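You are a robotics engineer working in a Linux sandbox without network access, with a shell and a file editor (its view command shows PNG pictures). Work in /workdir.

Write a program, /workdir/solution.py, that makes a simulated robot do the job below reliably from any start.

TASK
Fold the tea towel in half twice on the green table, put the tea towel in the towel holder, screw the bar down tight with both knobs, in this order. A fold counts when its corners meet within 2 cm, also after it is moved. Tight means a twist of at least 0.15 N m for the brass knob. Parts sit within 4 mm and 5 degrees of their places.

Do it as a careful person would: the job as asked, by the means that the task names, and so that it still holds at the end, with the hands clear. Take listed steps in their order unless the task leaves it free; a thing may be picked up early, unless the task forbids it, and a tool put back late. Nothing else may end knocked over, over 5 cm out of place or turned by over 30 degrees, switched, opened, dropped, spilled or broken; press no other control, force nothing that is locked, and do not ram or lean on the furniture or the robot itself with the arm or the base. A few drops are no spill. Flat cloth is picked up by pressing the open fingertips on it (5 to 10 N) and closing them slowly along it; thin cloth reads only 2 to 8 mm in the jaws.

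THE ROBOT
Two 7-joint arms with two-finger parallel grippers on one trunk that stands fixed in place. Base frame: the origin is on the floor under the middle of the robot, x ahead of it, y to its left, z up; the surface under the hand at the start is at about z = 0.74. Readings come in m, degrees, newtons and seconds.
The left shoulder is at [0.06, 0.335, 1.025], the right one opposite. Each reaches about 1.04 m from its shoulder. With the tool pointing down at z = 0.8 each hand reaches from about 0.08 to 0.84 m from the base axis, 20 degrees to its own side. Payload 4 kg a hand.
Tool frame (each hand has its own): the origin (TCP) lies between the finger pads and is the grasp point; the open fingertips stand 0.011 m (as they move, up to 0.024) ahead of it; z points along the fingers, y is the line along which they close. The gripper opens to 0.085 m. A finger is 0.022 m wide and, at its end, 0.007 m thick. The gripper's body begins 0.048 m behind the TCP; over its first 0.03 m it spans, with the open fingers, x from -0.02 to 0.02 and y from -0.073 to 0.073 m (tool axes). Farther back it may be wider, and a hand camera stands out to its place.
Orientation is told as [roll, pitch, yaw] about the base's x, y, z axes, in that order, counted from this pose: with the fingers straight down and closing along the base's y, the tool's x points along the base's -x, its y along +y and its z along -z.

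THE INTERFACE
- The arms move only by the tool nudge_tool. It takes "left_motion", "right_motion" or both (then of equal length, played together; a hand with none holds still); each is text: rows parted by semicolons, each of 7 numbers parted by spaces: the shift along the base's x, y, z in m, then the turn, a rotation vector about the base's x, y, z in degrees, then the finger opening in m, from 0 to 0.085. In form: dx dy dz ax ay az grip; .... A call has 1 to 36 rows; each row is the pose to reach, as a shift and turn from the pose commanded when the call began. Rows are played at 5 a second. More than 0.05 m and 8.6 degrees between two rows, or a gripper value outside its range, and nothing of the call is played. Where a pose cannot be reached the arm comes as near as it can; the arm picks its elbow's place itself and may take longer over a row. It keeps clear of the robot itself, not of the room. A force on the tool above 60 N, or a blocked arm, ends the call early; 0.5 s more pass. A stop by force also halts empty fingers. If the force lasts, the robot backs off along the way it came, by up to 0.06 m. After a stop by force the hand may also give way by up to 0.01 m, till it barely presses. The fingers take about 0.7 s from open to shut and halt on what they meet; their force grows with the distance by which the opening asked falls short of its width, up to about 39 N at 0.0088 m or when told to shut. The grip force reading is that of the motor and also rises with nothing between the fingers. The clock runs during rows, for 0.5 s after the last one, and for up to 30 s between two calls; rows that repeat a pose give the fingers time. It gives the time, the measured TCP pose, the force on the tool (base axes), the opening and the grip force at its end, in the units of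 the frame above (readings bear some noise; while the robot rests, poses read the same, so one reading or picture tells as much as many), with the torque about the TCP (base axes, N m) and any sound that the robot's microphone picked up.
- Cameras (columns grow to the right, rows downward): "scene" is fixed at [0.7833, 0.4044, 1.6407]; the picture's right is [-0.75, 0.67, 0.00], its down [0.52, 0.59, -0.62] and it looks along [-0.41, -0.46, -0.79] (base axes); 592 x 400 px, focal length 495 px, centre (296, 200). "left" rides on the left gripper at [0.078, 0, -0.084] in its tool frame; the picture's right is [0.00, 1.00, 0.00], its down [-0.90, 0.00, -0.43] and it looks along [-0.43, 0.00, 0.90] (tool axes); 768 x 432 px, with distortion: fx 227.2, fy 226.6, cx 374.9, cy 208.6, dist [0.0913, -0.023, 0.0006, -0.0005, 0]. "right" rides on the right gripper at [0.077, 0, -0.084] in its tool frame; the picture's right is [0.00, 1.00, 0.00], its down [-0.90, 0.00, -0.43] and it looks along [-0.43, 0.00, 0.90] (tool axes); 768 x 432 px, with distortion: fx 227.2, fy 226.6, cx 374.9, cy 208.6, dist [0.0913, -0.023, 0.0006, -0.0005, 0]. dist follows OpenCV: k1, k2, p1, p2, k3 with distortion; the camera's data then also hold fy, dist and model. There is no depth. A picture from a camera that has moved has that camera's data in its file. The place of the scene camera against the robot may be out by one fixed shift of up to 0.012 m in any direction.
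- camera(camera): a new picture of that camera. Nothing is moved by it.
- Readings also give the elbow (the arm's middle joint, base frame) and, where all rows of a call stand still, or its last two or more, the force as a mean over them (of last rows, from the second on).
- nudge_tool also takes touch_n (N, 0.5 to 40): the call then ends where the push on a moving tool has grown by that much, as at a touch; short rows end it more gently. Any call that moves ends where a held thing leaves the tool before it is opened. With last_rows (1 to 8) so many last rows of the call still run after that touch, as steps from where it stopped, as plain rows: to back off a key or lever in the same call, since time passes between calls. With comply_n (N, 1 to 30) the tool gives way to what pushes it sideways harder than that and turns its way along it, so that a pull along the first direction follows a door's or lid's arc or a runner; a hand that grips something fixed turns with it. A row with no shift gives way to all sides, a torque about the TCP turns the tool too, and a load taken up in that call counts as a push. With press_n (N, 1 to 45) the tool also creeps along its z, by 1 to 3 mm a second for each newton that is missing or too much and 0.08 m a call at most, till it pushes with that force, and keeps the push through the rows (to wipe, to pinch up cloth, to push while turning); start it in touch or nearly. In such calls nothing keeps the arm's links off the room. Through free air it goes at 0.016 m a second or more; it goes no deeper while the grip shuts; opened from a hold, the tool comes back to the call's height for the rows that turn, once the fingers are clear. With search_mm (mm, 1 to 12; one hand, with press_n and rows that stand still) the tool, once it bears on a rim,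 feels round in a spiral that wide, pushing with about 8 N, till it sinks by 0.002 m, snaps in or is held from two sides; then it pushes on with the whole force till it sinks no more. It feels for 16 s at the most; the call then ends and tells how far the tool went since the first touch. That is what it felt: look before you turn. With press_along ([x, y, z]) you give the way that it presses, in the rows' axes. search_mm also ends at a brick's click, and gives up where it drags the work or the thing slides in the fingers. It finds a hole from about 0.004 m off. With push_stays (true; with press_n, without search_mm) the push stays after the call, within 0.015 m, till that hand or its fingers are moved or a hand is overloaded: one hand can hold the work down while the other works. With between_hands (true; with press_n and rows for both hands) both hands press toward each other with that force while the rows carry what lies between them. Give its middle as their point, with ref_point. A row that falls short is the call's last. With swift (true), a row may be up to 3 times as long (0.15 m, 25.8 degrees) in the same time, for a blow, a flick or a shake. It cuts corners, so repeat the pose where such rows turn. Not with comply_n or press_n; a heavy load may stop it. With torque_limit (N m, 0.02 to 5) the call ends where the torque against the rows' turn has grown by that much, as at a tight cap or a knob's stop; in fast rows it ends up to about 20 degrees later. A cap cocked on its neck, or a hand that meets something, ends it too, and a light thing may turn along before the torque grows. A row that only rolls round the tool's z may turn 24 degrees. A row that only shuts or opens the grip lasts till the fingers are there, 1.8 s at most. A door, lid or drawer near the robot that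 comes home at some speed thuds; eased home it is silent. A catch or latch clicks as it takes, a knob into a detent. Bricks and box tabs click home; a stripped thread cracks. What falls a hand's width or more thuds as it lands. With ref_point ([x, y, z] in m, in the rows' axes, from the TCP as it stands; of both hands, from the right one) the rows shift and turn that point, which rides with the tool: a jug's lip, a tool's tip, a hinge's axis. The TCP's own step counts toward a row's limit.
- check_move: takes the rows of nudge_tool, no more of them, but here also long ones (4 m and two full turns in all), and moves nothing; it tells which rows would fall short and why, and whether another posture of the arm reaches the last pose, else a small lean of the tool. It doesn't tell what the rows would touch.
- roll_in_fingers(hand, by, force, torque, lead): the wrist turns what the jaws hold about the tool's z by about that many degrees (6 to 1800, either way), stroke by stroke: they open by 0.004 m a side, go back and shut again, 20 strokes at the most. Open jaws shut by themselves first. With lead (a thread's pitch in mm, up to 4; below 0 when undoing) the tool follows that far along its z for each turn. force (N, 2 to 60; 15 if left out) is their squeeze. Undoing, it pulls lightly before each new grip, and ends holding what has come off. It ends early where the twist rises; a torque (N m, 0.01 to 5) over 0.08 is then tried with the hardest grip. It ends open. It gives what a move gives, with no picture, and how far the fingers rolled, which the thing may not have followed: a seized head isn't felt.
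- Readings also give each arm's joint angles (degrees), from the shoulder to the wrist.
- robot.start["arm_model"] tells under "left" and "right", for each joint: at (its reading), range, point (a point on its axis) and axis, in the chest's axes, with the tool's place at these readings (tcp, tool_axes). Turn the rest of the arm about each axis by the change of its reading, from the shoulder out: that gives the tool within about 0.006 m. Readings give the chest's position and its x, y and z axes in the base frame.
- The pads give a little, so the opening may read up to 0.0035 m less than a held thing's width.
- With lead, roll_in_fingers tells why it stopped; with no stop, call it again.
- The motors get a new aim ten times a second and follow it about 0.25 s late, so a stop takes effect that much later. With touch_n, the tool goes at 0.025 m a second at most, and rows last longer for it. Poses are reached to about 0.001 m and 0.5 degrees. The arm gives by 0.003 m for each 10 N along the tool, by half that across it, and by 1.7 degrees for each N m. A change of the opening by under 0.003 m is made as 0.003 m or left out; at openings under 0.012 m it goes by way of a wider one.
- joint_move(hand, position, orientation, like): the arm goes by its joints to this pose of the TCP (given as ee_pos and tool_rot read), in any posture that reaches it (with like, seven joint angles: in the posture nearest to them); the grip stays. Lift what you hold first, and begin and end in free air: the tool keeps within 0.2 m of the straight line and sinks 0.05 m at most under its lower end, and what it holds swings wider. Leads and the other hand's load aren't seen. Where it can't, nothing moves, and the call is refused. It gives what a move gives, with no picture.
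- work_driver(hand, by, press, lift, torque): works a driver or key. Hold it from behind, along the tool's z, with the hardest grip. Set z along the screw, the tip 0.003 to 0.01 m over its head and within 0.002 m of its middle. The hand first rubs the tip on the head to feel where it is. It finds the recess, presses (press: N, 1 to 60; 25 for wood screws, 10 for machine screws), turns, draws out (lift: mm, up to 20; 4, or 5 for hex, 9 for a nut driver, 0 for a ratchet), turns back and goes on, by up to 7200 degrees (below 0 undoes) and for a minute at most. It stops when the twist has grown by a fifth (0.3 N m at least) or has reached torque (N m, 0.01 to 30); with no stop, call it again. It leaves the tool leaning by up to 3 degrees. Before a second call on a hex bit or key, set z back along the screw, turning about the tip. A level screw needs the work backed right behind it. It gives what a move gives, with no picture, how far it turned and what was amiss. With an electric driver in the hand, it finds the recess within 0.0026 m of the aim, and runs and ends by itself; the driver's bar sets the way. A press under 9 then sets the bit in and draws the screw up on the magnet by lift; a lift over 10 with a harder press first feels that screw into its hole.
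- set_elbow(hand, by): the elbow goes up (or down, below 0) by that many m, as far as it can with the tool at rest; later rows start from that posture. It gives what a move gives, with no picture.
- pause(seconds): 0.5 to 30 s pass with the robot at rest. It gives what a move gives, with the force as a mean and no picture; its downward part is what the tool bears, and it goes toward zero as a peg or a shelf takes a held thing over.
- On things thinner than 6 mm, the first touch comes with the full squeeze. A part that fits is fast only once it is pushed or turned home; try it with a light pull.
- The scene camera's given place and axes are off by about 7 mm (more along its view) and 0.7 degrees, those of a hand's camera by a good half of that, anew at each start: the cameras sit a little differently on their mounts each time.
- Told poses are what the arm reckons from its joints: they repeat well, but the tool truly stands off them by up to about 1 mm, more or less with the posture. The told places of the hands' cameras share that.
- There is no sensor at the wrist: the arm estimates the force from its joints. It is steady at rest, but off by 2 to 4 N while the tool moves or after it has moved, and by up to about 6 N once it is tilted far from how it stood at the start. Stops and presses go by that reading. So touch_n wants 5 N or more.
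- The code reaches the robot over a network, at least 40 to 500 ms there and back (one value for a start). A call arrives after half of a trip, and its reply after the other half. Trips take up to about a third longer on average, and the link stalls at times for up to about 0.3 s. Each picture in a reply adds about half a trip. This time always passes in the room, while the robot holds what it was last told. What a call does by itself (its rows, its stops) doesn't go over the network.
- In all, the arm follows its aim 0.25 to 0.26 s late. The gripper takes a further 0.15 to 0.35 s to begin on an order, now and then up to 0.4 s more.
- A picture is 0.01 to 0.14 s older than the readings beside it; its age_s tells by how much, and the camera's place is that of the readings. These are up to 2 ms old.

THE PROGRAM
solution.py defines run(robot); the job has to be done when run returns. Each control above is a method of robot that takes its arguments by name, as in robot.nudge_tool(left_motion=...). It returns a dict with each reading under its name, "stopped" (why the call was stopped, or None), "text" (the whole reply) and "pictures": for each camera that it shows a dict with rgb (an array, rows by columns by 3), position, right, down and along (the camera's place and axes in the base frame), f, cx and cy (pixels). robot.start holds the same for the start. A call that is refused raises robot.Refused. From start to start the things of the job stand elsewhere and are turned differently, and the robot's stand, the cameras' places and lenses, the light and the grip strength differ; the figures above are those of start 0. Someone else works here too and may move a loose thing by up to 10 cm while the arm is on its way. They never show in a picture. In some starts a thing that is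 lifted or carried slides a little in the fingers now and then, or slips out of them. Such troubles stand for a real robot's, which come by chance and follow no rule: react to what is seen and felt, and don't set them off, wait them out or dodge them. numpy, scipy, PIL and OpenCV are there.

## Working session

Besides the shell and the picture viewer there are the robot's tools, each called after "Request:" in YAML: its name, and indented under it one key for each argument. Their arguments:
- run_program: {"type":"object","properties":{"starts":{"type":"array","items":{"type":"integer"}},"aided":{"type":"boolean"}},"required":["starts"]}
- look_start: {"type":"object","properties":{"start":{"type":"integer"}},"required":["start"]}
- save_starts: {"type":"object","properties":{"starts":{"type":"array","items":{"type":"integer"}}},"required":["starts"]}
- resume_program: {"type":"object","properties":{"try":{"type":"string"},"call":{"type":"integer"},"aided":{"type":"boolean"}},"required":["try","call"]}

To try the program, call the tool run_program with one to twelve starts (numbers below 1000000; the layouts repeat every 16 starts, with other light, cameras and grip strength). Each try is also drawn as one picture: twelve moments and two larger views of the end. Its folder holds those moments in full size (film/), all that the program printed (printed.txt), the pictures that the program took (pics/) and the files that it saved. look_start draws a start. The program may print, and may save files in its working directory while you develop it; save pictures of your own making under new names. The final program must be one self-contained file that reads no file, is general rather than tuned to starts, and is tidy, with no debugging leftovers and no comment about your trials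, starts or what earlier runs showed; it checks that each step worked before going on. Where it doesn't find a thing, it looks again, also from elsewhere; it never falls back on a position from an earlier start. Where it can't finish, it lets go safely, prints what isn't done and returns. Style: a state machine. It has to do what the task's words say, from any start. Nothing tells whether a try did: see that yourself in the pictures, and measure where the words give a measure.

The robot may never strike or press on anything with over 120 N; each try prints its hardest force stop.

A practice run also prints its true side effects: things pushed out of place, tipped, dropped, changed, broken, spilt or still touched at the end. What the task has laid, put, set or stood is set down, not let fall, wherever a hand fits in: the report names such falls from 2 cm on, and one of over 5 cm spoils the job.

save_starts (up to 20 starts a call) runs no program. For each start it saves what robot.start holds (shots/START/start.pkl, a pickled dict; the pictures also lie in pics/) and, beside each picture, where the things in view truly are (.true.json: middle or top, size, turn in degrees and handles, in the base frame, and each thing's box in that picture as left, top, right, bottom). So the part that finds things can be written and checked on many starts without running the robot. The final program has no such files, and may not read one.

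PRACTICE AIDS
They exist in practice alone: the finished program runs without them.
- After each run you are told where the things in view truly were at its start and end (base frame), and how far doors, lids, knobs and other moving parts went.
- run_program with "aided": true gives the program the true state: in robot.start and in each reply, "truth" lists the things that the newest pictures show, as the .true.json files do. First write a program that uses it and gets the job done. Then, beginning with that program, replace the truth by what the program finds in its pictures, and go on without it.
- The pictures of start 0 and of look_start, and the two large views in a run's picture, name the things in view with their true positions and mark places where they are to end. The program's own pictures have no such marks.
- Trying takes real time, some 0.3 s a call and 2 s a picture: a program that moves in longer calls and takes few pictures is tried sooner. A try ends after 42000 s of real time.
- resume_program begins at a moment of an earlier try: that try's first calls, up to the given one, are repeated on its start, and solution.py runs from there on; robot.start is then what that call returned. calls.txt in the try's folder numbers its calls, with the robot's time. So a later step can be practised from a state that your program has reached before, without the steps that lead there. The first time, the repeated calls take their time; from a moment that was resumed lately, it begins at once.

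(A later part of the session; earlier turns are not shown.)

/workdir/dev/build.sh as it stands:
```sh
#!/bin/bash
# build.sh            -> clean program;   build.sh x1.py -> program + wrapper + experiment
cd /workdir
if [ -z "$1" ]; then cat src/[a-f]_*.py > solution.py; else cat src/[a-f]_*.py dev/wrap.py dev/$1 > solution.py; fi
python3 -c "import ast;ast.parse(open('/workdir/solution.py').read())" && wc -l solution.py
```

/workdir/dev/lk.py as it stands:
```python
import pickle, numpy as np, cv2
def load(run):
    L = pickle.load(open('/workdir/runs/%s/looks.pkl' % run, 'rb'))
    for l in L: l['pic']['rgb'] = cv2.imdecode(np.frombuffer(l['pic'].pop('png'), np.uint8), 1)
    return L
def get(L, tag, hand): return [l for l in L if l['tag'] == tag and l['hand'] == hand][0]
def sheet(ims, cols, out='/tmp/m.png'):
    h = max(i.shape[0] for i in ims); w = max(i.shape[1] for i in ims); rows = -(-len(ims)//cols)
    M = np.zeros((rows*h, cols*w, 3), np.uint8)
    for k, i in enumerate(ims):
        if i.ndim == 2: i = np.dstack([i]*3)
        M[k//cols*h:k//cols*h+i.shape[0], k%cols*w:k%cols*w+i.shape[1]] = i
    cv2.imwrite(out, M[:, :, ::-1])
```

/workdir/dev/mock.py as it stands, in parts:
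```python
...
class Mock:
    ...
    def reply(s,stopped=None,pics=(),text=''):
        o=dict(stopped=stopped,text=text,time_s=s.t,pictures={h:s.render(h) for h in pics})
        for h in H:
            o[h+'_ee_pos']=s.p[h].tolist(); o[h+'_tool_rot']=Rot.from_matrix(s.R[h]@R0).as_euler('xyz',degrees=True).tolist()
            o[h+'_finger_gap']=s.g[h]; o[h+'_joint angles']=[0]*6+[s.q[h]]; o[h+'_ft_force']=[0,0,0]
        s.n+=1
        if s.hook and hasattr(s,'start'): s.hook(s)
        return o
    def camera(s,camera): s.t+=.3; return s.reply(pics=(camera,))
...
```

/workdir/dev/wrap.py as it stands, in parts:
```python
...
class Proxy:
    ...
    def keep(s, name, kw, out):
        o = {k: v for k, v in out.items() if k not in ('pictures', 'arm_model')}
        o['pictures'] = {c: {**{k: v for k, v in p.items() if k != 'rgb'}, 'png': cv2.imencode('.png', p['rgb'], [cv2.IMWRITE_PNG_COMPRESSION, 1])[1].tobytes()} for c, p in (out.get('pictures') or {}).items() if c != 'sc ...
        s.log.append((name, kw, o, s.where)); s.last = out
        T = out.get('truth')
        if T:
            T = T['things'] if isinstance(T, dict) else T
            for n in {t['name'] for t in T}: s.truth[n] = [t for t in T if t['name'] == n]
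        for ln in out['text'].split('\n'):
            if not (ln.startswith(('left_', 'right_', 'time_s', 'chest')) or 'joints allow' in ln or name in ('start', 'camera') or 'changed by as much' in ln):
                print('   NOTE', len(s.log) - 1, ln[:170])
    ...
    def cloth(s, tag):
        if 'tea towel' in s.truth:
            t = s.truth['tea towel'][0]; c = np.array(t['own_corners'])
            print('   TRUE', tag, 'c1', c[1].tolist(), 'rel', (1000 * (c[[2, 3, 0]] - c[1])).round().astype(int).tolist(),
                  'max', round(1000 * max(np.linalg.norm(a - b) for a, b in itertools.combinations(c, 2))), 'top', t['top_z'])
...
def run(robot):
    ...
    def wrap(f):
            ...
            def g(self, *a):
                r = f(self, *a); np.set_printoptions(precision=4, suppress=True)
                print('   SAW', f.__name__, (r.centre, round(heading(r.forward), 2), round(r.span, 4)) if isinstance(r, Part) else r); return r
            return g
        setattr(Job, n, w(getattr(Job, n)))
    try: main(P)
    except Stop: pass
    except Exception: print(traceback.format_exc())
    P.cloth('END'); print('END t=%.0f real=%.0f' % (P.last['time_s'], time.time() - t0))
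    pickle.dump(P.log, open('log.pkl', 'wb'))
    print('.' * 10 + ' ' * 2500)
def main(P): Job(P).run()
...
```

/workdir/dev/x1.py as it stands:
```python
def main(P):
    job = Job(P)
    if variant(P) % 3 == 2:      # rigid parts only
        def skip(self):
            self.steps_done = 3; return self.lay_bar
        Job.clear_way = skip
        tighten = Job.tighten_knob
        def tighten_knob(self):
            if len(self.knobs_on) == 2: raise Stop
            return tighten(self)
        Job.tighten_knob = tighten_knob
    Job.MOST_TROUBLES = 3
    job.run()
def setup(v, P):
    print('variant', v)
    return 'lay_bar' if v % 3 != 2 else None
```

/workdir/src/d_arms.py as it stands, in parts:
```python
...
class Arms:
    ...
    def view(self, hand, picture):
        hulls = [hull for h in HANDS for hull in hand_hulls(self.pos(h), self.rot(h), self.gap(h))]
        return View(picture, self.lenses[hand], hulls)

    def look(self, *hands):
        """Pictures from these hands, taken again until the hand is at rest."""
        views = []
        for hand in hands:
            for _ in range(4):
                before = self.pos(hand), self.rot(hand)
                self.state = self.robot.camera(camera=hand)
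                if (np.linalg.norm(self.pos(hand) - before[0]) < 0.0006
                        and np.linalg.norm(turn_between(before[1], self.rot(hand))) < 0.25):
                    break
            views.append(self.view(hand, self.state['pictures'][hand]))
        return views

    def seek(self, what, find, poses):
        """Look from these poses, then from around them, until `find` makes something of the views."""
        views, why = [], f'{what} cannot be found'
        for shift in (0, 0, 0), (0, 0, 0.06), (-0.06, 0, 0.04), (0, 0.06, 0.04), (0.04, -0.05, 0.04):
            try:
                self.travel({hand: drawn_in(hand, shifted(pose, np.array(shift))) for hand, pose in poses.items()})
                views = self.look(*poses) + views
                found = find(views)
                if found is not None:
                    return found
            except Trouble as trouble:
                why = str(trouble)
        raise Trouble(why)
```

```bash
cd /workdir; sed -n 331,620p src/f_job.py; cat dev/mock.py; cat dev/mock2.py; ls runs runs/* | head -60
```

```text
    @staticmethod
    def overview():
        """Poses from which the two cameras together see the whole work area."""
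        return {LEFT: eye_pose(np.array([0.58, 0.26, 0]), 0.21, LEFTWARD),
                RIGHT: eye_pose(np.array([0.58, -0.14, 0]), 0.21, -LEFTWARD)}

    @staticmethod
    def aside():
        """Where the left hand waits while the right one works."""
        return eye_pose(np.array([0.56, 0.24, 0]), 0.2)

    def make_room(self):
        if self.arms.pos(LEFT)[1] < 0.2:
            self.arms.travel({LEFT: self.aside()})

    def find_holder(self):
        self.make_room()
        rough = self.arms.seek('the holder', lambda views: find_holder(views, WORK_CENTRE, WORK_HALF),
                               {RIGHT: eye_pose(np.array([0.53, -0.32, 0]), 0.22, -LEFTWARD)})
        holder = Part(*[self.find_end(end, rough) for end in (-1, 1)])
        if abs(holder.span - STUD_SPAN) > 0.005:
            raise Trouble('the studs do not show where they should')
        self.holder = holder
        return holder

    def find_end(self, end, holder):
        """The stud at one end of the holder, or the knob on it, seen from straight above."""
        def find(views):
            if end in self.knobs_on:
                return next(iter(find_knobs(views[:1], near, (0.045, 0.045), BAR_TOP)), None)
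            return find_stud(views[0], near, BAR_TOP if self.steps_done > 3 else TABLE + END_WALL)

        near = holder.at(end * STUD_SPAN / 2)
        for _ in range(3):
            near = self.arms.seek('a stud', find, {RIGHT: eye_pose(near, 0.115, -LEFTWARD)})
            if distance(near, self.arms.pos(RIGHT) - 0.078 * LEFTWARD) < 0.009:
                break
        return near

    def find_bar(self):
        def find(views):
            for height in (0, END_WALL / 2, END_WALL):
                bar = find_bar(views, WORK_CENTRE, WORK_HALF, TABLE + BAR_HEIGHT + height)
                if bar:
                    # The distance between its holes tells how high it lies.
                    eye = views[0].place
                    centre = eye + (bar.centre - eye) * STUD_SPAN / bar.span
                    bar.centre = centre if centre[2] > TABLE + BAR_HEIGHT + 0.008 else bar.centre
                    return bar
            return None

        self.make_room()
        return self.arms.seek('the bar', find, {RIGHT: eye_pose(np.array([0.53, -0.16, 0]), 0.2, -LEFTWARD)})

    def bar_is_on(self, holder):
        """Whether the bar lies along the line from stud to stud."""
        def find(views):
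            plan = Map(views, holder.at(z=BAR_TOP), (STUD_SPAN / 2 - 0.03, 0.006), holder.forward)
            return plan.whites().mean() < 0.03 and (plan.red > 0.2).mean() > 0.8 if plan.seen.mean() > 0.9 else None

        return self.arms.seek('the bar', find, {RIGHT: eye_pose(holder.centre, 0.17, -LEFTWARD)})

    def bar_in_hand(self, bias):
        """How far the held bar has slid along itself, sunk, and risen at its far end."""
        arms = self.arms
        forward, middle = arms.rot(RIGHT)[:, 0], arms.pos(RIGHT) - (GRASP_HEIGHT - BAR_HEIGHT) * UP

        def find(views):
            eye, spots, ends = views[0].place, holes(Map(views[:1], middle, (0.2, 0.06), forward)), []
            for end in (-1, 1):
                hole = middle + end * STUD_SPAN / 2 * forward
                spot = min(spots, key=lambda spot: distance(spot, hole), default=None)
                if spot is None or distance(spot, hole) > 0.045:
                    return None
                ray = spot - bias - eye
                ends.append(eye + ray * ((middle - eye) @ left_of(forward)) / (ray @ left_of(forward)))
            return ends

        near, far = arms.seek('the holes of the bar', find, {LEFT: self.watch_pose(middle)})
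        slide, drop = ((near + far) / 2 - middle) @ forward, middle[2] - (near[2] + far[2]) / 2
        rise = np.degrees(np.arcsin((far[2] - near[2]) / np.linalg.norm(far - near)))
        return {'slide': slide * (abs(slide) > 0.0012), 'drop': drop * (abs(drop) > 0.003), 'rise': rise * (abs(rise) > 0.8)}

    @staticmethod
    def watch_pose(middle):
        """From here the left camera sees both ends of a bar whose middle the right hand is over."""
        return middle + 0.18 * LEFTWARD + 0.11 * UP, lean(facing(-LEFTWARD), LEFTWARD, 30), WIDE

    def find_loose_knobs(self):
        """A knob that is not on a stud, and any other such."""
        def find(views):
            eye = views[0].place
            fitted = [self.holder.at(end * STUD_SPAN / 2, 0, BAR_TOP + KNOB_HEIGHT / 2) for end in self.knobs_on]
            fitted = [eye + (knob - eye) * (eye[2] - TABLE - KNOB_HEIGHT / 2) / (eye[2] - knob[2]) for knob in fitted]
            knobs = [knob for knob in find_knobs(views[:1], WORK_CENTRE, WORK_HALF)
                     if all(distance(knob, other) > 0.015 for other in fitted)]
            return (knobs[0], knobs[1:]) if knobs else None

        self.make_room()
        return self.arms.seek('a knob', find, {RIGHT: eye_pose(np.array([0.69, -0.28, 0]), 0.22, -LEFTWARD)})

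    # ------------------------------------------------------------ steps with the towel

    def lift_edge(self, rises, toward, outward, rots, span):
        """Lift a pinched edge and bring it over the table again; returns the corners that it is to meet."""
        arms, paths = self.arms, {}
        for hand, rise in rises.items():
            start = level(arms.tip(hand), TABLE)
            paths[hand] = [tip_pose(start + shift, rots[hand])
                           for shift in rise + [rise[-1] + 0.07 * t * toward for t in shares(4)]]
        try:
            arms.follow(paths)
            if not all(arms.holds(hand) for hand in HANDS):
                raise Trouble('the cloth slipped from the fingers')
            return {hand: Outline(arms.look(hand), level(arms.tip(hand) + 0.85 * span * toward + 0.02 * outward[hand],
                                                         TABLE + 0.001), (0.14, 0.14)).corner(toward, outward[hand])
                    for hand in HANDS}
        except Trouble:
            arms.play({hand: [tip_pose(level(arms.tip(hand), TABLE + 0.006) - 0.9 * (arms.tip(hand)[2] - TABLE) * toward,
                                       rots[hand])] for hand in HANDS}, step=0.02)
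            raise

    def neaten(self, side, patch, limit):
        """Stroke the top layer until its far corner on one side lies on the outer one; returns how far off it is."""
        arms, towel = self.arms, self.towel
        forward, outward, corner = towel.forward, SIDE[side] * towel.left, towel.far[side]
        in_tray, rot = self.steps_done > 2, facing(forward)
        hand = LEFT if corner[1] > 0.1 else RIGHT
        if hand == RIGHT:
            self.make_room()

        def measure(views):
            outer = Outline(views, corner - 0.04 * (forward + outward) + 0.002 * UP, (0.13, 0.13), in_tray).corner(forward, outward)
            return outer, top_corner(views, patch, outer + 0.003 * UP, -forward, -outward)

        for strokes_left in (2, 1, 0):
            outer, top = arms.seek('the corners', measure, {hand: eye_pose(corner - 0.012 * (forward + outward), 0.12, forward)})
            apart = distance(top, outer)
            if apart < limit or not strokes_left:
                break
            start = level(top - 0.035 * forward - 0.03 * outward, corner[2] + 0.004)
            stroke = level(outer - top) * min(0.04, apart - 0.004) / apart
            arms.travel({hand: tip_pose(start + 0.03 * UP, rot)})
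            arms.move({hand: tip_pose(start, rot)}, step=0.012)
            arms.press([hand], 3, rows=5)
            pose = arms.pose(hand)
            arms.play({hand: [shifted(pose, stroke * t) for t in shares(8)]
                       + [shifted(pose, stroke + z * UP) for z in (0.005, 0.015, 0.035)]})
        print(f'After step {self.steps_done} the {side} corners are {1000 * apart:.0f} mm apart.')
        return apart

    # ------------------------------------------------------------ steps with the bar and the knobs

    def grasp(self, pose, width, park):
        """Go down around a thing, shut on it and lift it."""
        arms = self.arms
        if arms.lower({RIGHT: pose}) and arms.pos(RIGHT)[2] > pose[0][2] + 0.004:
            raise Trouble('the fingers met something on the way down')
        arms.jaws(RIGHT, width + 0.007, width - 0.002, 0, 0)
        if abs(arms.gap(RIGHT) - width) > 0.0035:
            arms.jaws(RIGHT, *[pose[2]] * 3)
            raise Trouble('the fingers did not close on the part')
        self.park = park
        arms.rise([RIGHT])

    def release(self):
        self.park = None
        self.arms.jaws(RIGHT, 0.034, 0.036, 0.036)
        self.arms.rise([RIGHT], TABLE + 0.115)

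    def set_down(self, point, rot):
        arms = self.arms
        arms.rise([RIGHT])
        arms.travel({RIGHT: (level(point, TABLE + GRASP_HEIGHT + 0.025), rot, 0.0)})
        arms.lower({RIGHT: (level(point, TABLE + GRASP_HEIGHT - 0.004), rot, 0.0)})
        self.release()

    def take_bar(self, bar):
        """Take the bar at its middle; returns how differently the left camera places it."""
        arms = self.arms
        pose = level(bar.centre, bar.centre[2] - BAR_HEIGHT + GRASP_HEIGHT), facing(bar.forward), 0.038
        arms.travel({RIGHT: shifted(pose, 0.03 * UP)})
        again = arms.seek('the bar', lambda views: find_bar(views[:1], bar.centre, (0.28, 0.2), bar.centre[2]),
                          {LEFT: self.watch_pose(bar.centre)})
        if distance(again.centre, bar.centre) > 0.006 or abs(heading(again.forward) - heading(bar.forward)) > 2:
            raise Trouble('the bar has moved')
        self.grasp(pose, BAR_WIDTH, self.park_bar)
        return again.centre - bar.centre

    def park_bar(self):
        self.make_room()
        self.set_down(self.holder.at(0, HOLDER_WIDTH / 2 + 0.036), facing(self.holder.forward))

    def take_knob(self, knob, others):
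        arms, holder = self.arms, self.holder
        base = TABLE + (TRAY_FLOOR + 0.006) * np.all(np.abs(holder.local(knob)) < (TRAY_LENGTH / 2, TRAY_WIDTH / 2))

        def find(views):
            return min(find_knobs(views[:1], knob, (0.13, 0.13), base), key=lambda k: distance(k, knob), default=None)

        def room(direction):
            """How free the two fingers are, with a little liking for the plain way round."""
            def fingers(out):
                return [knob + side * out * left_of(direction) + along * direction
                        for side in (-1, 1) for along in (-0.01, 0.01)]

            gaps = [distance(finger, other) - KNOB_WIDTH / 2 for finger in fingers(0.025) for other in others]
            gaps += [abs((np.abs(holder.local(finger)) - (STUD_SPAN / 2, HOLDER_WIDTH / 2)).max()) - 0.007
                     for finger in fingers(0.023) + fingers(0.036)]
            return min(*gaps, 0.016) - 0.00005 * abs(heading(direction))

        knob = arms.seek('the knob', find, {RIGHT: eye_pose(knob, 0.115)})
        direction = max((turn(UP, angle) @ AHEAD for angle in range(-90, 76, 15)), key=room)
        pose = level(knob, base + GRASP_HEIGHT), facing(direction), 0.04
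        tilt, back = lean_needed(RIGHT, pose), overreach(RIGHT, pose)[1]
        if tilt > 1.3:
            pose = pose[0], lean(facing(-back), back, tilt + 4), 0.04
        arms.travel({RIGHT: shifted(pose, 0.024 * UP)})
        again = find(arms.look(RIGHT))
        if again is None or distance(again, knob) > 0.005:
            raise Trouble('the knob has moved')
        self.grasp(pose, KNOB_WIDTH, lambda: self.park_knob(pose[1]))
        if tilt > 1.3:
            raise Trouble('the knob stood too far away to be taken upright')

    def park_knob(self, rot):
        """Put the knob on a free place beyond the holder's far end, with the hand turned as it took it."""
        arms = self.arms
        places = [self.holder.at(HOLDER_LENGTH / 2 + 0.06, left) for left in (0.0, 0.07, -0.06)]
        self.make_room()
        arms.travel({RIGHT: drawn_in(RIGHT, eye_pose(places[2], 0.16, -LEFTWARD))})
        taken = find_knobs(arms.look(RIGHT), places[0], (0.1, 0.15))
        self.set_down(max(places, key=lambda place: min([distance(place, knob) for knob in taken] + [0.06])), rot)

    def hold_down(self, end):
        """Press on an end wall of the holder with the left hand, and keep pressing."""
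        arms = self.arms
        spot = self.holder.at(end * STUD_SPAN / 2, HOLDER_WIDTH / 2 - 0.025, TABLE + END_WALL)
        upright = tip_pose(spot, facing(self.holder.forward))
        pose = tip_pose(spot, upright[1], overreach(LEFT, upright)[1], max(20, lean_needed(LEFT, upright) + 6))
        arms.travel({LEFT: shifted(pose, 0.015 * UP)})
        if not arms.lower({LEFT: shifted(pose, -0.004 * UP)}, force=6):
            raise Trouble('the left hand missed the holder')
        arms.press([LEFT], 12, press_along=[0, 0, -1], push_stays=True)

    def feel_top(self, point):
        """The height at which the shut fingers touch what lies under a point."""
        arms, rot = self.arms, self.arms.rot(RIGHT)
        arms.jaws(RIGHT, 0, 0)
        arms.move({RIGHT: tip_pose(level(point, BAR_TOP + KNOB_HEIGHT + 0.01), rot)})
        arms.lower({RIGHT: tip_pose(level(point, BAR_TOP + KNOB_HEIGHT - 0.005), rot)}, force=6)
        return arms.tip(RIGHT)[2]

    # ------------------------------------------------------------ ending

    def let_go(self):
        """Set down whatever the hands hold, open them and lift them clear."""
        arms = self.arms
        for hand in HANDS:
            try:
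                if hand == RIGHT and self.park and arms.holds(hand):
                    self.park()
                if arms.holds(hand):
                    arms.lower({hand: shifted(arms.pose(hand), UP * (TABLE + 0.004 - arms.tip(hand)[2]))})
                    arms.jaws(hand, *[arms.gap(hand) + 0.014] * 4)
                arms.rise([hand], TABLE + 0.12)
            except (Trouble, arms.robot.Refused) as trouble:
                print(f'letting go: {trouble}')
        self.park = None

    def withdraw(self):
        try:
            self.arms.travel({LEFT: self.aside()})
            self.arms.travel({RIGHT: eye_pose(np.array([0.56, -0.24, 0]), 0.22)})
        except (Trouble, self.arms.robot.Refused) as trouble:
            print(f'withdrawing: {trouble}')


def run(robot):
    Job(robot).run()
"""A crude kinematic stand-in, only to shake out programming errors."""
import numpy as np, cv2, pickle, sys, time
from scipy.spatial.transform import Rotation as Rot
TEX=np.load('/workdir/dev/tex.npy'); T=0.74
R0=np.diag([-1.,1,-1]); H=('left','right')
def Rz(a): return Rot.from_euler('z',a,degrees=True).as_matrix()
def reach(g): return 0.0571*np.sqrt(1-((g/2-0.0049)/0.0571)**2)-0.0329
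K=np.array([[227.2,0,374.9],[0,226.6,208.6],[0,0,1]]); D=np.array([0.0913,-0.023,0.0006,-0.0005,0])
uv=np.dstack(np.meshgrid(np.arange(768.),np.arange(432.))).reshape(-1,1,2)
RAYS=np.column_stack([cv2.undistortPointsIter(uv,K,D,None,None,(3,40,1e-7)).reshape(-1,2),np.ones(len(uv))]).astype(np.float32)
CAM=np.array([[0,1,0],[-np.cos(.445),0,-np.sin(.445)],[-np.sin(.445),0,np.cos(.445)]])
class Refused(Exception): pass
class Mock:
    Refused=Refused
    def __init__(s,hook=None,bar=(0.55,-0.11,3),knobs=((0.72,-0.12),(0.75,-0.2))):
        s.p={'left':np.array([0.4372,0.1425,1.0709]),'right':np.array([0.5515,-0.3809,1.0056])}
        s.R={h:R0.copy() for h in H}; s.g={h:0.085 for h in H}; s.q={'left':139.9,'right':-152.5}; s.t=0; s.hook=hook
        s.holder=np.array([0.515,-0.265]); s.bar=np.array([bar[0],bar[1],T]); s.baryaw=bar[2]
        s.knobs=[np.array([*k,T]) for k in knobs]; s.held={h:None for h in H}; s.turned={}
        s.folds=0; s.tw=np.array([0.585,0.08]); s.twz=T+0.001; s.n=0; s.lifted=False
        s.start=s.reply(pics=H)
    def size(s): return np.array([(0.437,0.313),(0.218,0.313),(0.218,0.156)][s.folds])
    def render(s,h):
        eye=s.p[h]+s.R[h]@[0.078,0,-0.084]; ax=CAM@s.R[h].T; rays=RAYS@ax.astype(np.float32)
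        col=np.zeros((len(rays),3),np.float32); dn=np.minimum(rays[:,2],-1e-3)
        def at(z): return eye[:2].astype(np.float32)+rays[:,:2]*((z-eye[2])/dn)[:,None].astype(np.float32)
        layers=[]
        def rect(c,half,z,colour,yaw=0): layers.append((z,'r',c,half,colour,yaw))
        def disc(c,r,z,colour): layers.append((z,'d',c,r,colour,0))
        wood=(.33,-.35,0); 
        rect(s.holder,(.149,.109),T+.008,wood)
        for e in (-1,1):
            for z in (.02,.03,.038): rect(s.holder+[e*.142,0],(.007,.109),T+z,wood)
            rect(s.holder+[0,e*.106],(.149,.003),T+.02,wood)
            for z in (.04,.046,.055,.06,.065): disc(s.holder+[e*.142,0],.0028,T+z,(.13,.03,0))
        rect(s.bar[:2],(.153,.011),s.bar[2]+.016,(.45,-.2,-.9),s.baryaw)
        for e in (-1,1): disc(s.bar[:2]+(Rz(s.baryaw)@[e*.142,0,0])[:2],.0035,s.bar[2]+.0161,(.1,0,-2.5))
        for k in s.knobs:
            for z in (.002,.009,.018): disc(k[:2],.012,k[2]+z,(.4,-1.4,-.2))
        layers.append((s.twz,'t',s.tw,s.size()/2,None,0))
        for z,kind,c,half,colour,yaw in sorted(layers,key=lambda l:l[0]):
            if z>eye[2]-0.02: continue
            d=(at(z)-np.float32(c))@Rz(yaw)[:2,:2].astype(np.float32)
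            m=(np.hypot(*d.T)<half) if kind=='d' else (np.abs(d)<np.float32(half)).all(1)
            if kind=='t':
                u=(d[m]+half)*1000
                if s.folds==1: u=np.column_stack([218-u[:,0],u[:,1]])
                if s.folds==2: u=np.column_stack([218+u[:,0],156-u[:,1]])
                col[m]=TEX[np.clip(u[:,0],0,TEX.shape[0]-1).round().astype(int),np.clip(u[:,1],0,TEX.shape[1]-1).round().astype(int)]
            else: col[m]=colour
        G=np.exp(col[:,2])*130; im=np.column_stack([G*np.exp(col[:,0]-.17),G,G*np.exp(col[:,1]-.06)])-4
        return dict(rgb=np.clip(im,0,255).astype(np.uint8).reshape(432,768,3),position=eye,right=ax[0],down=ax[1],along=ax[2],f=227.2,fy=226.6,cx=374.9,cy=208.6,dist=D)
    def reply(s,stopped=None,pics=(),text=''):
        o=dict(stopped=stopped,text=text,time_s=s.t,pictures={h:s.render(h) for h in pics})
        for h in H:
            o[h+'_ee_pos']=s.p[h].tolist(); o[h+'_tool_rot']=Rot.from_matrix(s.R[h]@R0).as_euler('xyz',degrees=True).tolist()
            o[h+'_finger_gap']=s.g[h]; o[h+'_joint angles']=[0]*6+[s.q[h]]; o[h+'_ft_force']=[0,0,0]
        s.n+=1
        if s.hook and hasattr(s,'start'): s.hook(s)
        return o
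    def camera(s,camera): s.t+=.3; return s.reply(pics=(camera,))
    def floor(s,h):
        """lowest TCP z here"""
        p=s.p[h]; tip=p+s.R[h][:,2]*reach(s.g[h]); d=tip[:2]-s.holder; z=T+0.001; held=s.held[h]
        stud=min(np.hypot(*(p[:2]-s.holder-[e*.142,0])) for e in (-1,1))
        if held=='bar':
            off=np.hypot(*(s.bar[:2]-s.holder)); return T+.027+(.038 if off<.002 else .065 if off<.02 else 0)
        if isinstance(held,int): return T+.027+(.060 if stud<.001 else .065 if stud<.012 else 0)
        if abs(d[0])<.149 and abs(d[1])<.109: z=T+(.038 if abs(d[0])>.135 else .013)
        for k in s.knobs:
            if s.g[h]<.01 and np.hypot(*(tip[:2]-k[:2]))<.012: z=max(z,k[2]+.018)
        return z+p[2]-tip[2]
    def grip(s,h,g):
        p=s.p[h]; held=s.held[h]
        w={None:0,'bar':.022,'cloth':.005}.get(held,.0235)
        if held is not None and g>w+.002:
            if held=='bar': s.bar[2]=T+(.038 if abs(s.bar[1]-s.holder[1])<.02 else 0)
            elif held=='cloth':
                if s.lifted and s.folds<2 and all(v=='cloth' for v in s.held.values()):
                    s.tw=s.tw+([.109,0] if s.folds==0 else [0,.078]); s.folds+=1; s.twz+=.001
                elif s.folds==2 and s.held['left'] is None and abs(s.tw[1]-s.holder[1])<.06: s.twz=T+.011
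                s.lifted=False
            s.held[h]=None; w=0
        elif held is None and g<s.g[h]:
            if g<.022<s.g[h] and np.linalg.norm(p-s.bar-[0,0,.027])<.01: s.held[h]='bar'; w=.022
            for i,k in enumerate(s.knobs):
                if g<.0235<s.g[h] and np.linalg.norm(p-k-[0,0,.027])<.008: s.held[h]=i; w=.0235
            if g<.005<=s.g[h] and p[2]<s.twz+.035 and (np.abs(p[:2]-s.tw)<s.size()/2+.01).all(): s.held[h]='cloth'; w=.005
        s.g[h]=max(g,w)
    def carry(s,h,d,dyaw):
        held=s.held[h]
        if held=='bar': s.bar=s.bar+d; s.baryaw+=dyaw
        elif isinstance(held,int): s.knobs[held]=s.knobs[held]+d
        elif held=='cloth':
            if s.p[h][2]>T+.1 and not s.lifted:
                s.lifted=True; s.tw=s.tw+[[-.167,.03],[0,-.12],[0,0]][s.folds]
            if s.folds==2 and s.held['left'] is None: s.tw=s.tw+d[:2]; s.twz=T+.012 if s.tw[1]<.05 else s.twz
    def place(s,h,p,R):
        dyaw=Rot.from_matrix(R@s.R[h].T).as_rotvec(degrees=True)[2]; d=p-s.p[h]
        s.q[h]+=dyaw*(-1 if h=='left' else 1); s.p[h],s.R[h]=p,R; s.carry(h,d,dyaw)
        assert abs(s.q[h])<200,(h,s.q[h])
        w=p-R[:,2]*.31; r=np.linalg.norm(w-[0.06,0.335*(1 if h=='left' else -1),1.025])
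        if r>0.735: print('MOCK reach',h,p.round(3),round(r,3))
    def nudge_tool(s,left_motion=None,right_motion=None,touch_n=None,press_n=None,search_mm=None,press_along=None,push_stays=None):
        M={h:np.array([[float(v) for v in r.split()] for r in m.split(';')]) for h,m in zip(H,(left_motion,right_motion)) if m}
        assert len({len(m) for m in M.values()})==1 and 1<=len(next(iter(M.values())))<=36
        base={h:(s.p[h].copy(),s.R[h].copy()) for h in M}; s.t+=.7
        for h,m in M.items():
            m=np.vstack([np.zeros(7),m]); assert (m[:,6]>=0).all() and (m[:,6]<=.085).all()
            for a,b in zip(m,m[1:]):
                w=(Rot.from_rotvec(b[3:6],degrees=True)*Rot.from_rotvec(a[3:6],degrees=True).inv()).as_rotvec(degrees=True); n=np.linalg.norm(w); d=np.linalg.norm(b[:3]-a[:3])
                assert d<=.05 and (n<=8.6 or (n<=24 and abs(w@base[h][1][:,2])>.999*n and d<1e-4)),(d,w)
        for i in range(len(next(iter(M.values())))):
            s.t+=.2
            for h,m in M.items():
                s.place(h,base[h][0]+m[i,:3],Rot.from_rotvec(m[i,3:6],degrees=True).as_matrix()@base[h][1]); s.grip(h,m[i,6])
                if search_mm:
                    goal=s.holder-s.bar[:2] if s.held[h]=='bar' else min((s.holder+[e*.142,0]-s.p[h][:2] for e in (-1,1)),key=np.linalg.norm)
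                    if np.linalg.norm(goal)<.005: s.place(h,s.p[h]+[*goal,0],s.R[h])
                f=s.floor(h)
                if press_n or s.p[h][2]<f-1e-4:
                    if not press_n and not touch_n and s.p[h][2]<f-.004: print('MOCK hit',h,s.p[h].round(3),f)
                    s.place(h,np.array([*s.p[h][:2],f]),s.R[h])
                    if touch_n: return s.reply('the force on the tool changed by as much as was asked')
                    if search_mm: return s.reply('it sank and bears again')
            if np.linalg.norm(s.p['left']-s.p['right'])<.15: print('MOCK hands near',s.p)
        return s.reply()
    def roll_in_fingers(s,hand,by,force,torque,lead):
        s.grip(hand,0); k=s.held[hand]; s.t+=70
        if k is None: return s.reply(text='the grip shut on nothing')
        s.turned[k]=s.turned.get(k,0)+900; s.place(hand,s.p[hand]-[0,0,.002],s.R[hand]); s.grip(hand,.035)
        return s.reply(text='stopped: the twist at the wrist rose to the torque asked for' if s.turned[k]>2000 else '')
def go(m):
    G={}; exec(''.join(open('/workdir/src/'+f).read() for f in ('a_head.py','b_vis.py','c_parts.py','d_arms.py','e_cloth.py','f_job.py')),G)
    for name in 'survey check_towel clear_way fold_once fold_twice stow check_stowed lay_bar set_knob tighten_knob'.split():
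        def wrap(f):
            def g(self):
                m.now=f.__name__; print('>>',f.__name__,'t=%.0f cpu=%.0f'%(m.t,time.process_time())); return f(self)
            g.__name__=f.__name__; return g
        setattr(G['Job'],name,wrap(getattr(G['Job'],name)))
    G['run'](m); print('END t',m.t,'calls',m.n,m.bar,m.knobs,m.tw,m.folds)
if __name__=='__main__': go(Mock())
import sys; sys.path.insert(0,'/workdir/dev')
from mock import *
k=int(sys.argv[1]); F=set()
def once(name,cond):
    if cond and name not in F: F.add(name); print('EVENT',name); return True
def h1(s):
    p=s.p['right']
    if once('bar moved', s.now=='lay_bar' and p[2]<.82 and np.hypot(*(p-s.bar)[:2])<.02): s.bar=s.bar+[.03,.04,0]; s.baryaw-=10
    if once('knob far', s.now=='set_knob' and p[2]<.82 and np.hypot(*(p-s.knobs[0])[:2])<.02): s.knobs[0]=s.knobs[0]+[.08,.03,0]
    if once('knob slips', isinstance(s.held['right'],int) and s.held['right']==1 and p[2]>.84 and p[0]>.7):
        s.knobs[1][2]=T; s.held['right']=None; s.g['right']=0
def h2(s):
    p=s.p['right']
    if once('bar slides', s.held['right']=='bar' and p[2]>.84): s.bar=s.bar+[.008,0,0]
    if once('holder moved', s.held['right']=='bar' and p[1]<-.25): s.holder=s.holder+[.01,-.04]
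    if once('cloth slips', s.held['left']=='cloth' and s.folds==1 and p[2]>.8): s.held['left']=None; s.g['left']=0
go([Mock(h1),Mock(h2,bar=(0.56,-0.07,4),knobs=((0.72,-0.06),(0.75,-0.2)))][k])
runs:
002_start0
003_start2
004_start1
004_start4
004_start7
004_start9
005_start1
005_start3
005_start4
005_start6
005_start7
005_start9
006_start0
006_start2
006_start4
006_start6
006_start7
006_start9
007_start0
007_start1
007_start10
007_start11
007_start12
007_start2
007_start4
007_start5
007_start6
007_start7
007_start8
007_start9
008_start0
008_start1
008_start10
008_start11
008_start12
008_start2
008_start4
008_start5
008_start6
008_start7
008_start8
008_start9
009_start0
009_start1
009_start10
009_start11
009_start12
009_start2
009_start4
009_start5
009_start6
009_start7
009_start8
009_start9
010_start0
010_start1
010_start10
010_start11
010_start12
```

```bash
cd /workdir; ls runs | tail -14; ls runs/015_start0; cat runs/015_start0/printed.txt | head -40; cat runs/015_start0/calls.txt | cut -c1-200; python3 - <<'E'
import pickle,glob,numpy as np
for f in sorted(glob.glob('runs/015_start*/log.pkl'))[:12]:
    L=pickle.load(open(f,'rb'))
    prev=None
    for name,kw,o,w in L:
        if name=='camera':
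            p=list(o['pictures'].values())[0]
            h=kw['camera']
            from scipy.spatial.transform import Rotation as R
            rot=R.from_euler('xyz',prev[h+'_tool_rot'],degrees=True).as_matrix()@np.diag([-1.,1,-1])
            print(f[9:17],list(o.keys()),o['text'][:200].replace('\n','|'),{k:v for k,v in p.items() if k in('age_s',)}, ((np.array(p['position'])-prev[h+'_ee_pos'])@rot).round(4))
        else: prev=o
E
```

```text
014_start8
014_start9
015_start0
015_start1
015_start10
015_start11
015_start2
015_start3
015_start4
015_start5
015_start6
015_start7
015_start8
015_start9
calls.txt
film
film.png
pics
printed.txt
solution.py
variant 0
>> survey call 0 t=0 real=0
Traceback (most recent call last):
  File "solution.py", line 1443, in g
    try: return f(self)
                ~^^^^^^
  File "solution.py", line 854, in survey
    views[hand] += arms.look(hand)
                   ~~~~~~~~~^^^^^^
  File "solution.py", line 681, in look
    if (np.linalg.norm(self.pos(hand) - before[0]) < 0.0006
                       ~~~~~~~~^^^^^^
  File "solution.py", line 565, in pos
    return np.array(self.state[hand + '_ee_pos'], float)
                    ~~~~~~~~~~^^^^^^^^^^^^^^^^^^
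KeyError: 'left_ee_pos'

During handling of the above exception, another exception occurred:

Traceback (most recent call last):
  File "solution.py", line 1461, in run
    try: main(P)
         ~~~~^^^
  File "solution.py", line 1481, in main
    job.run()
    ~~~~~~~^^
  File "solution.py", line 829, in run
    state = state()
  File "solution.py", line 1446, in g
    if f.__name__ in ('survey', 'check_stowed', 'lay_bar', 'set_knob', 'tighten_knob'): P.parts()
                                                                                        ~~~~~~~^^
  File "solution.py", line 1434, in parts
    print('   PARTS', [(n[:8], t['centre'], t.get('yaw'), t.get('tilt')) for n in s.truth for t in s.truth[n] if 'towel holder' in n or 'bar' in n or 'knob' in n])
                               ~^^^^^^^^^^
KeyError: 'centre'

   TRUE END c1 [0.804, 0.237, 0.741] rel [[-438, 1, 0], [-437, -314, 1], [-2, -311, 0]] max 538 top 0.753
Traceback (most recent call last):
1 4.1 s nudge_tool
2 6.6 s nudge_tool
3 6.8 s camera
```

```bash
cd /workdir; ls runs/015_start0/pics runs/014_start0 runs/014_start0/pics | head -40; cat runs/015_start0/pics/*003*.json | head -60; cat dev/off.py; python3 - <<'E'
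import json,glob
f=sorted(glob.glob('runs/015_start0/pics/*true*'))
print(f)
if f:
  d=json.load(open(f[-1])); print(json.dumps(d)[:2500])
E
```

```text
runs/014_start0:
calls.txt
film
film.png
looks.pkl
pics
printed.txt
solution.py

runs/014_start0/pics:
000_left.json
000_left.png
000_right.json
000_right.png
000_scene.json
000_scene.png
020_right.json
020_right.png
028_right.json
028_right.png
036_right.json
036_right.png
044_right.json
044_right.png
052_right.json
052_right.png
059_right.json
059_right.png
061_left.json
061_left.png
062_right.json
062_right.png
066_left.json
066_left.png
067_right.json
067_right.png
069_left.json
069_left.png
070_right.json
070_right.png
import sys, time; sys.path.insert(0,'/workdir/dev')
from lk import load, get, sheet
for f in ('a_head','b_vis','c_parts'):
    try: exec(open('/workdir/src/%s.py'%f).read())
    except FileNotFoundError: pass
np.set_printoptions(precision=1,suppress=True,linewidth=200)
def views(L, lenses, tags, hands=HANDS):
    out=[]
    for l in L:
        if l['tag'] in tags and l['hand'] in hands:
            v=View(l['pic'], lenses[l['hand']], [p for h in HANDS for p in hand_hulls(l['pos'][h], l['rot'][h], l['gap'][h])]); v.l=l; out.append(v)
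    return out
def setup(s):
    L=load('012_start%d'%s); lenses={h:Lens() for h in HANDS}
    views(L,lenses,('survey1',)); t=time.time()
    ok=[calibrate(views(L,lenses,('start','survey0','survey1','pre1'),(h,))) for h in HANDS]
    return L,lenses,ok
def true(v,name): return [t for t in v.l['truth'] if t['name']==name]
def show(plan, mask=None, pts=(), k=1):
    G=np.exp(plan.light)*130; im=np.dstack([G*np.exp(plan.red-.1),G,G*np.exp(plan.blue-.05)])*plan.seen[...,None]
    im=np.clip(im,0,255).astype(np.uint8)
    if mask is not None: im[mask&~ndimage.binary_erosion(mask)]=(0,0,255)
    im=cv2.resize(im,None,fx=k,fy=k,interpolation=cv2.INTER_NEAREST)
    for i,p in enumerate(pts):
        c=(plan.cells(np.array(p))+.5)*k; cv2.drawMarker(im,(int(c[1]),int(c[0])),[(255,255,0),(0,255,255),(255,0,255),(0,255,0)][i%4],0,7)
    return im[::-1,::-1]
[]cat: 'runs/015_start0/pics/*003*.json': No such file or directory
```

```bash
cd /workdir; ls runs/015_start0/pics; cat runs/014_start0/pics/020_right.json; cat dev/lk.py; python3 - <<'E'
import sys; sys.path.insert(0,'dev')
from lk import load
import numpy as np
from scipy.spatial.transform import Rotation as R
np.set_printoptions(precision=2,suppress=True)
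for run in ('012_start0','012_start1','014_start0'):
  L=load(run)
  print(L[3].keys(), [k for k in L[3]['pic']])
  for l in L[:22]:
    h=l['hand'];p=l['pic']; rot=l['rot'][h]
    ax=np.array([p['right'],p['down'],p['along']])@rot
    print(l['tag'],h,1000*((np.array(p['position'])-l['pos'][h])@rot), (1000*ax[2]).round(0), p.get('age_s'))
  print([ (t['name'],list(t)) for t in L[3]['truth']])
E
```

```text
000_left.json
000_left.png
000_right.json
000_right.png
000_scene.json
000_scene.png
004_left.json
004_left.png
{"position": [0.5144, -0.0256, 0.8497], "right": [-0.0005, -0.9918, -0.128], "down": [-0.9036, -0.0544, 0.4249], "along": [-0.4283, 0.1158, -0.8961], "f": 227.2, "cx": 374.9, "cy": 208.6, "fy": 226.6, "dist": [0.0913, -0.023, 0.0006, -0.0005, 0], "model": "radial", "age_s": 0.108}import pickle, numpy as np, cv2
def load(run):
    L = pickle.load(open('/workdir/runs/%s/looks.pkl' % run, 'rb'))
    for l in L: l['pic']['rgb'] = cv2.imdecode(np.frombuffer(l['pic'].pop('png'), np.uint8), 1)
    return L
def get(L, tag, hand): return [l for l in L if l['tag'] == tag and l['hand'] == hand][0]
def sheet(ims, cols, out='/tmp/m.png'):
    h = max(i.shape[0] for i in ims); w = max(i.shape[1] for i in ims); rows = -(-len(ims)//cols)
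    M = np.zeros((rows*h, cols*w, 3), np.uint8)
    for k, i in enumerate(ims):
        if i.ndim == 2: i = np.dstack([i]*3)
        M[k//cols*h:k//cols*h+i.shape[0], k%cols*w:k%cols*w+i.shape[1]] = i
    cv2.imwrite(out, M[:, :, ::-1])
dict_keys(['tag', 'hand', 'pic', 'truth', 'pos', 'rot', 'gap']) ['position', 'right', 'down', 'along', 'f', 'cx', 'cy', 'fy', 'dist', 'model', 'age_s', 'rgb']
start left [ 76.9   -0.12 -84.  ] [-429.   -1.  903.] 0.106
start right [ 77.6   -0.26 -85.  ] [-430.   -1.  903.] 0.108
survey0 left [ 77.99  -0.94 -84.33] [-431.   -2.  902.] 0.094
survey0 right [ 77.9    0.89 -84.43] [-432.   -1.  902.] 0.115
survey1 left [ 78.81   0.15 -84.18] [-430.    1.  903.] 0.093
survey1 right [ 76.     0.67 -85.17] [-430.   -1.  903.] 0.114
pre1 left [ 77.95   0.94 -83.96] [-431.   -1.  903.] 0.103
pre1 right [ 77.31   0.63 -85.3 ] [-431.   -1.  902.] 0.1
top1 left [ 77.9    1.15 -84.1 ] [-430.   -1.  903.] 0.101
top1 right [ 77.6    1.23 -85.36] [-431.   -4.  902.] 0.118
fold1 left [ 77.84   1.28 -84.27] [-430.   -2.  903.] 0.097
fold1 right [ 77.5   0.7 -84.8] [-431.   -0.  903.] 0.118
pre2 left [ 79.04  -0.01 -83.79] [-431.    1.  902.] 0.089
pre2 right [ 76.65   0.75 -85.5 ] [-432.   -3.  902.] 0.097
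top2 left [ 79.11  -0.05 -84.18] [-430.   -2.  903.] 0.095
top2 right [ 76.85   1.3  -85.4 ] [-430.   -3.  903.] 0.113
fold2 left [ 79.21  -0.   -83.98] [-430.   -1.  903.] 0.102
fold2 right [ 76.21   0.61 -85.03] [-430.   -1.  903.] 0.099
holder right [ 76.29   0.07 -84.84] [-431.   -0.  903.] 0.108
corner2 left [ 79.41   0.19 -83.68] [-431.   -1.  903.] 0.104
pre3 left [ 78.85   0.65 -83.46] [-431.   -2.  902.] 0.106
pre3 right [ 76.1    1.42 -85.06] [-430.   -0.  903.] 0.114
[('tea towel', ['name', 'centre', 'corners', 'top_z', 'own_corners', 'lies_open']), ('green table', ['name', 'top', 'size', 'yaw']), ('towel holder', ['name', 'top', 'size', 'yaw']), ('holder bar', ['name', 'centre', 'size', 'yaw', 'tilt', 'foot_top_z']), ('brass knob', ['name', 'centre', 'size', 'yaw', 'tilt', 'foot_top_z']), ('brass knob', ['name', 'centre', 'size', 'yaw', 'tilt', 'foot_top_z']), ('towel holder', ['name', 'centre', 'size', 'yaw', 'tilt', 'foot_top_z']), ('yellow t-shirt', ['name', 'centre', 'corners', 'top_z', 'own_corners', 'lies_open', 'neck'])]
dict_keys(['tag', 'hand', 'pic', 'truth', 'pos', 'rot', 'gap']) ['position', 'right', 'down', 'along', 'f', 'cx', 'cy', 'fy', 'dist', 'model', 'age_s', 'rgb']
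start left [ 77.    -1.07 -84.4 ] [-430.   -1.  903.] 0.033
start right [ 77.45   0.91 -85.26] [-430.   -1.  903.] 0.037
survey0 left [ 77.9    0.65 -84.9 ] [-430.   -0.  903.] 0.04
survey0 right [ 77.24  -1.1  -85.47] [-429.    3.  903.] 0.031
survey1 left [ 76.25   1.54 -84.87] [-431.    0.  902.] 0.022
survey1 right [ 75.61  -1.35 -84.46] [-432.    3.  902.] 0.026
pre1 left [ 75.1    0.36 -84.76] [-431.   -3.  902.] 0.036
pre1 right [ 75.85   0.03 -85.7 ] [-430.    2.  903.] 0.034
top1 left [ 76.1   -0.65 -84.5 ] [-432.   -0.  902.] 0.021
top1 right [ 76.1    0.66 -85.17] [-429.    1.  903.] 0.025
fold1 left [ 75.89  -0.5  -84.57] [-431.   -0.  902.] 0.035
fold1 right [ 76.15   0.63 -85.46] [-429.    0.  903.] 0.029
pre2 left [ 76.75   1.12 -84.64] [-431.    2.  903.] 0.043
pre2 right [ 76.5   -0.75 -85.13] [-431.    2.  902.] 0.028
top2 left [ 76.4    1.53 -84.38] [-431.   -0.  903.] 0.044
top2 right [ 76.25  -0.25 -85.6 ] [-431.   -0.  903.] 0.048
fold2 left [ 76.79   1.42 -84.4 ] [-431.    1.  902.] 0.024
fold2 right [ 76.56  -0.63 -84.6 ] [-431.    3.  902.] 0.048
holder right [ 76.35  -1.3  -85.2 ] [-432.    2.  902.] 0.045
corner2 left [ 77.06   1.06 -84.76] [-431.    1.  902.] 0.04
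pre3 left [ 76.75   0.95 -84.54] [-432.    1.  902.] 0.028
pre3 right [ 76.3   -0.58 -85.34] [-431.    1.  903.] 0.033
[('tea towel', ['name', 'centre', 'corners', 'top_z', 'own_corners', 'lies_open']), ('green table', ['name', 'top', 'size', 'yaw']), ('towel holder', ['name', 'top', 'size', 'yaw']), ('holder bar', ['name', 'centre', 'size', 'yaw', 'tilt', 'foot_top_z']), ('brass knob', ['name', 'centre', 'size', 'yaw', 'tilt', 'foot_top_z']), ('brass knob', ['name', 'centre', 'size', 'yaw', 'tilt', 'foot_top_z']), ('towel holder', ['name', 'centre', 'size', 'yaw', 'tilt', 'foot_top_z']), ('yellow t-shirt', ['name', 'centre', 'corners', 'top_z', 'own_corners', 'lies_open', 'neck'])]
dict_keys(['tag', 'hand', 'pic', 'truth', 'pos', 'rot', 'gap']) ['position', 'right', 'down', 'along', 'f', 'cx', 'cy', 'fy', 'dist', 'model', 'age_s', 'rgb']
shut2_0 right [ 76.15   0.61 -85.36] [-430.    0.  903.] 0.108
shut2_1 right [ 76.09   0.7  -85.27] [-431.   -1.  902.] 0.115
shut2_2 right [ 75.91   0.34 -85.24] [-429.   -1.  903.] 0.117
shut2_3 right [ 76.1    0.39 -85.31] [-430.   -0.  903.] 0.114
shut2_4 right [ 76.35   0.6  -85.02] [-430.   -1.  903.] 0.112
shut2_5 right [ 76.16   0.71 -85.16] [-430.   -2.  903.] 0.116
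top2 left [ 78.95   0.02 -84.66] [-429.   -2.  903.] 0.093
top2 right [ 76.     1.27 -85.3 ] [-430.   -3.  903.] 0.091
fold2 left [ 78.77   0.08 -83.85] [-431.   -0.  902.] 0.117
fold2 right [ 76.18   0.88 -85.  ] [-431.   -1.  902.] 0.114
pre3 left [ 79.1    0.25 -84.2 ] [-430.   -0.  903.] 0.094
pre3 right [ 76.44   0.53 -84.8 ] [-430.   -1.  903.] 0.115
shut3_0 right [ 76.18   0.53 -85.27] [-431.   -1.  902.] 0.106
shut3_1 right [ 76.24   0.45 -85.28] [-430.   -0.  903.] 0.113
shut3_2 right [ 76.08   0.55 -85.19] [-431.   -1.  903.] 0.092
shut3_3 right [ 76.44   0.37 -85.49] [-429.   -1.  903.] 0.091
shut3_4 right [ 76.09   0.54 -85.25] [-430.   -0.  903.] 0.099
shut3_5 right [ 76.29   0.93 -85.07] [-429.   -1.  903.] 0.11
[('tea towel', ['name', 'centre', 'corners', 'top_z', 'own_corners', 'lies_open']), ('green table', ['name', 'top', 'size', 'yaw']), ('towel holder', ['name', 'top', 'size', 'yaw']), ('holder bar', ['name', 'centre', 'size', 'yaw', 'tilt', 'foot_top_z']), ('brass knob', ['name', 'centre', 'size', 'yaw', 'tilt', 'foot_top_z']), ('brass knob', ['name', 'centre', 'size', 'yaw', 'tilt', 'foot_top_z']), ('towel holder', ['name', 'centre', 'size', 'yaw', 'tilt', 'foot_top_z'])]
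```

```bash
cd /workdir; python3 - <<'E'
import re
p='src/d_arms.py'; s=open(p).read()
a=s.index('    def look(self'); b=s.index('    def seek(')
s=s[:a]+'''    def look(self, *hands):
        """Pictures from these hands, once the arms have come to rest."""
        self.state = self.robot.pause(seconds=0.5)
        return [self.view(hand, self.robot.camera(camera=hand)['pictures'][hand]) for hand in hands]

'''+s[b:]
open(p,'w').write(s)
p='dev/mock.py'; s=open(p).read()
s=s.replace("def camera(s,camera): s.t+=.3; return s.reply(pics=(camera,))","def camera(s,camera): s.t+=.3; return {k:v for k,v in s.reply(pics=(camera,)).items() if k in ('pictures','text','stopped')}\n    def pause(s,seconds): s.t+=seconds; return s.reply()")
open(p,'w').write(s)
p='dev/wrap.py'; s=open(p).read()
s=s.replace("s.log.append((name, kw, o, s.where)); s.last = out","s.log.append((name, kw, o, s.where))\n        if 'time_s' in out: s.last = out")
s=s.replace("(n[:8], t['centre'], t.get('yaw'), t.get('tilt')) for n in s.truth for t in s.truth[n] if 'towel holder' in n or 'bar' in n or 'knob' in n]","(n[:8], t['centre'], t.get('yaw'), t.get('tilt')) for n in s.truth for t in s.truth[n] if 'centre' in t and ('towel holder' in n or 'bar' in n or 'knob' in n)]")
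s=s.replace("name in ('start', 'camera')","name in ('start', 'camera', 'pause')")
s=s.replace("    P.cloth('END');","    finally: pickle.dump(P.log, open('log.pkl', 'wb'))\n    P.cloth('END');").replace("    pickle.dump(P.log, open('log.pkl', 'wb'))\n    print('.'","    print('.'")
open(p,'w').write(s)
E
cat > dev/x0.py <<'E'
def setup(v, P):
    print('variant', v)
    return 'fold_once'
E
tail -12 dev/wrap.py; dev/build.sh x0.py
```

```text
                r = f(self, *a); np.set_printoptions(precision=4, suppress=True)
                print('   SAW', f.__name__, (r.centre, round(heading(r.forward), 2), round(r.span, 4)) if isinstance(r, Part) else r); return r
            return g
        setattr(Job, n, w(getattr(Job, n)))
    try: main(P)
    except Stop: pass
    except Exception: print(traceback.format_exc())
    finally: pickle.dump(P.log, open('log.pkl', 'wb'))
    P.cloth('END'); print('END t=%.0f real=%.0f' % (P.last['time_s'], time.time() - t0))
    print('.' * 10 + ' ' * 2500)
def main(P): Job(P).run()
def setup(v, P): return None
1464 solution.py
```

Request:
run_program:
  starts: [1]
  aided: true

```text
start 1: the program ran to its end; ended at 25 s after 16 calls; force stops 0; side effects: none; picture: runs/016_start1/film.png
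truly, at the start (base frame, m): tea towel middle [0.585, 0.08, 0.741], its own corners [[0.802, -0.074, 0.741], [0.804, 0.237, 0.741], [0.366, 0.238, 0.741], [0.367, -0.077, 0.742]], 99% lying open; green table top [0.675, 0.29, 0.74], turned 90.0 degrees; towel holder top [0.515, -0.265, 0.748], turned -180.0 degrees; holder bar middle [0.517, -0.117, 0.748], turned 177.0 degrees; brass knob middle [0.743, -0.156, 0.749], turned 117.0 degrees; brass knob middle [0.714, -0.248, 0.749], turned 73.0 degrees; towel holder middle [0.515, -0.265, 0.772], turned -180.0 degrees
truly, at the end (base frame, m): tea towel middle [0.585, 0.08, 0.741], its own corners [[0.802, -0.074, 0.741], [0.804, 0.237, 0.741], [0.366, 0.238, 0.741], [0.367, -0.077, 0.742]], 99% lying open; green table top [0.675, 0.29, 0.74], turned 90.0 degrees; towel holder top [0.515, -0.265, 0.748], turned -180.0 degrees; holder bar middle [0.517, -0.117, 0.748], turned 177.0 degrees; brass knob middle [0.743, -0.156, 0.749], turned 117.0 degrees; brass knob middle [0.714, -0.248, 0.749], turned 73.0 degrees; towel holder middle [0.515, -0.265, 0.772], turned -180.0 degrees; yellow t-shirt middle [0.601, 0.53, 0.742], its own corners (two of the hem, then the upper outer ends) [[0.369, 0.364, 0.742], [0.369, 0.697, 0.742], [0.716, 0.783, 0.743], [0.716, 0.278, 0.743]], the middle of its top edge [0.804, 0.53, 0.742], 100% lying open
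```

```bash
cd /workdir; cat runs/016_start1/printed.txt | cut -c1-250; cat runs/016_start1/calls.txt
```

```text
variant 1
>> survey call 0 t=0 real=0
   PARTS [('brass kn', [0.743, -0.156, 0.749], 117.0, 0), ('brass kn', [0.714, -0.248, 0.749], 73.0, 0), ('towel ho', [0.515, -0.265, 0.772], -180.0, 0), ('holder b', [0.517, -0.117, 0.748], 177.0, 0)]
>> clear_way call 16 t=24 real=63
>> fold_once call 16 t=24 real=64
   TRUE END c1 [0.804, 0.237, 0.741] rel [[-438, 1, 0], [-437, -314, 1], [-2, -311, 0]] max 538 top 0.753
END t=24 real=64
..........                                                                                                                                                                                                                                                
1 3.5 s nudge_tool
2 6.4 s nudge_tool
3 7.9 s pause
4 8.3 s camera
5 10.0 s pause
6 10.4 s camera
7 13.9 s nudge_tool
8 15.1 s nudge_tool
9 16.5 s pause
10 16.9 s camera
11 17.6 s camera
12 20.6 s nudge_tool
13 22.0 s pause
14 22.4 s camera
15 24.4 s pause
16 24.8 s camera
```

```bash
cd /workdir; dev/build.sh x1.py
```

```text
1477 solution.py
```

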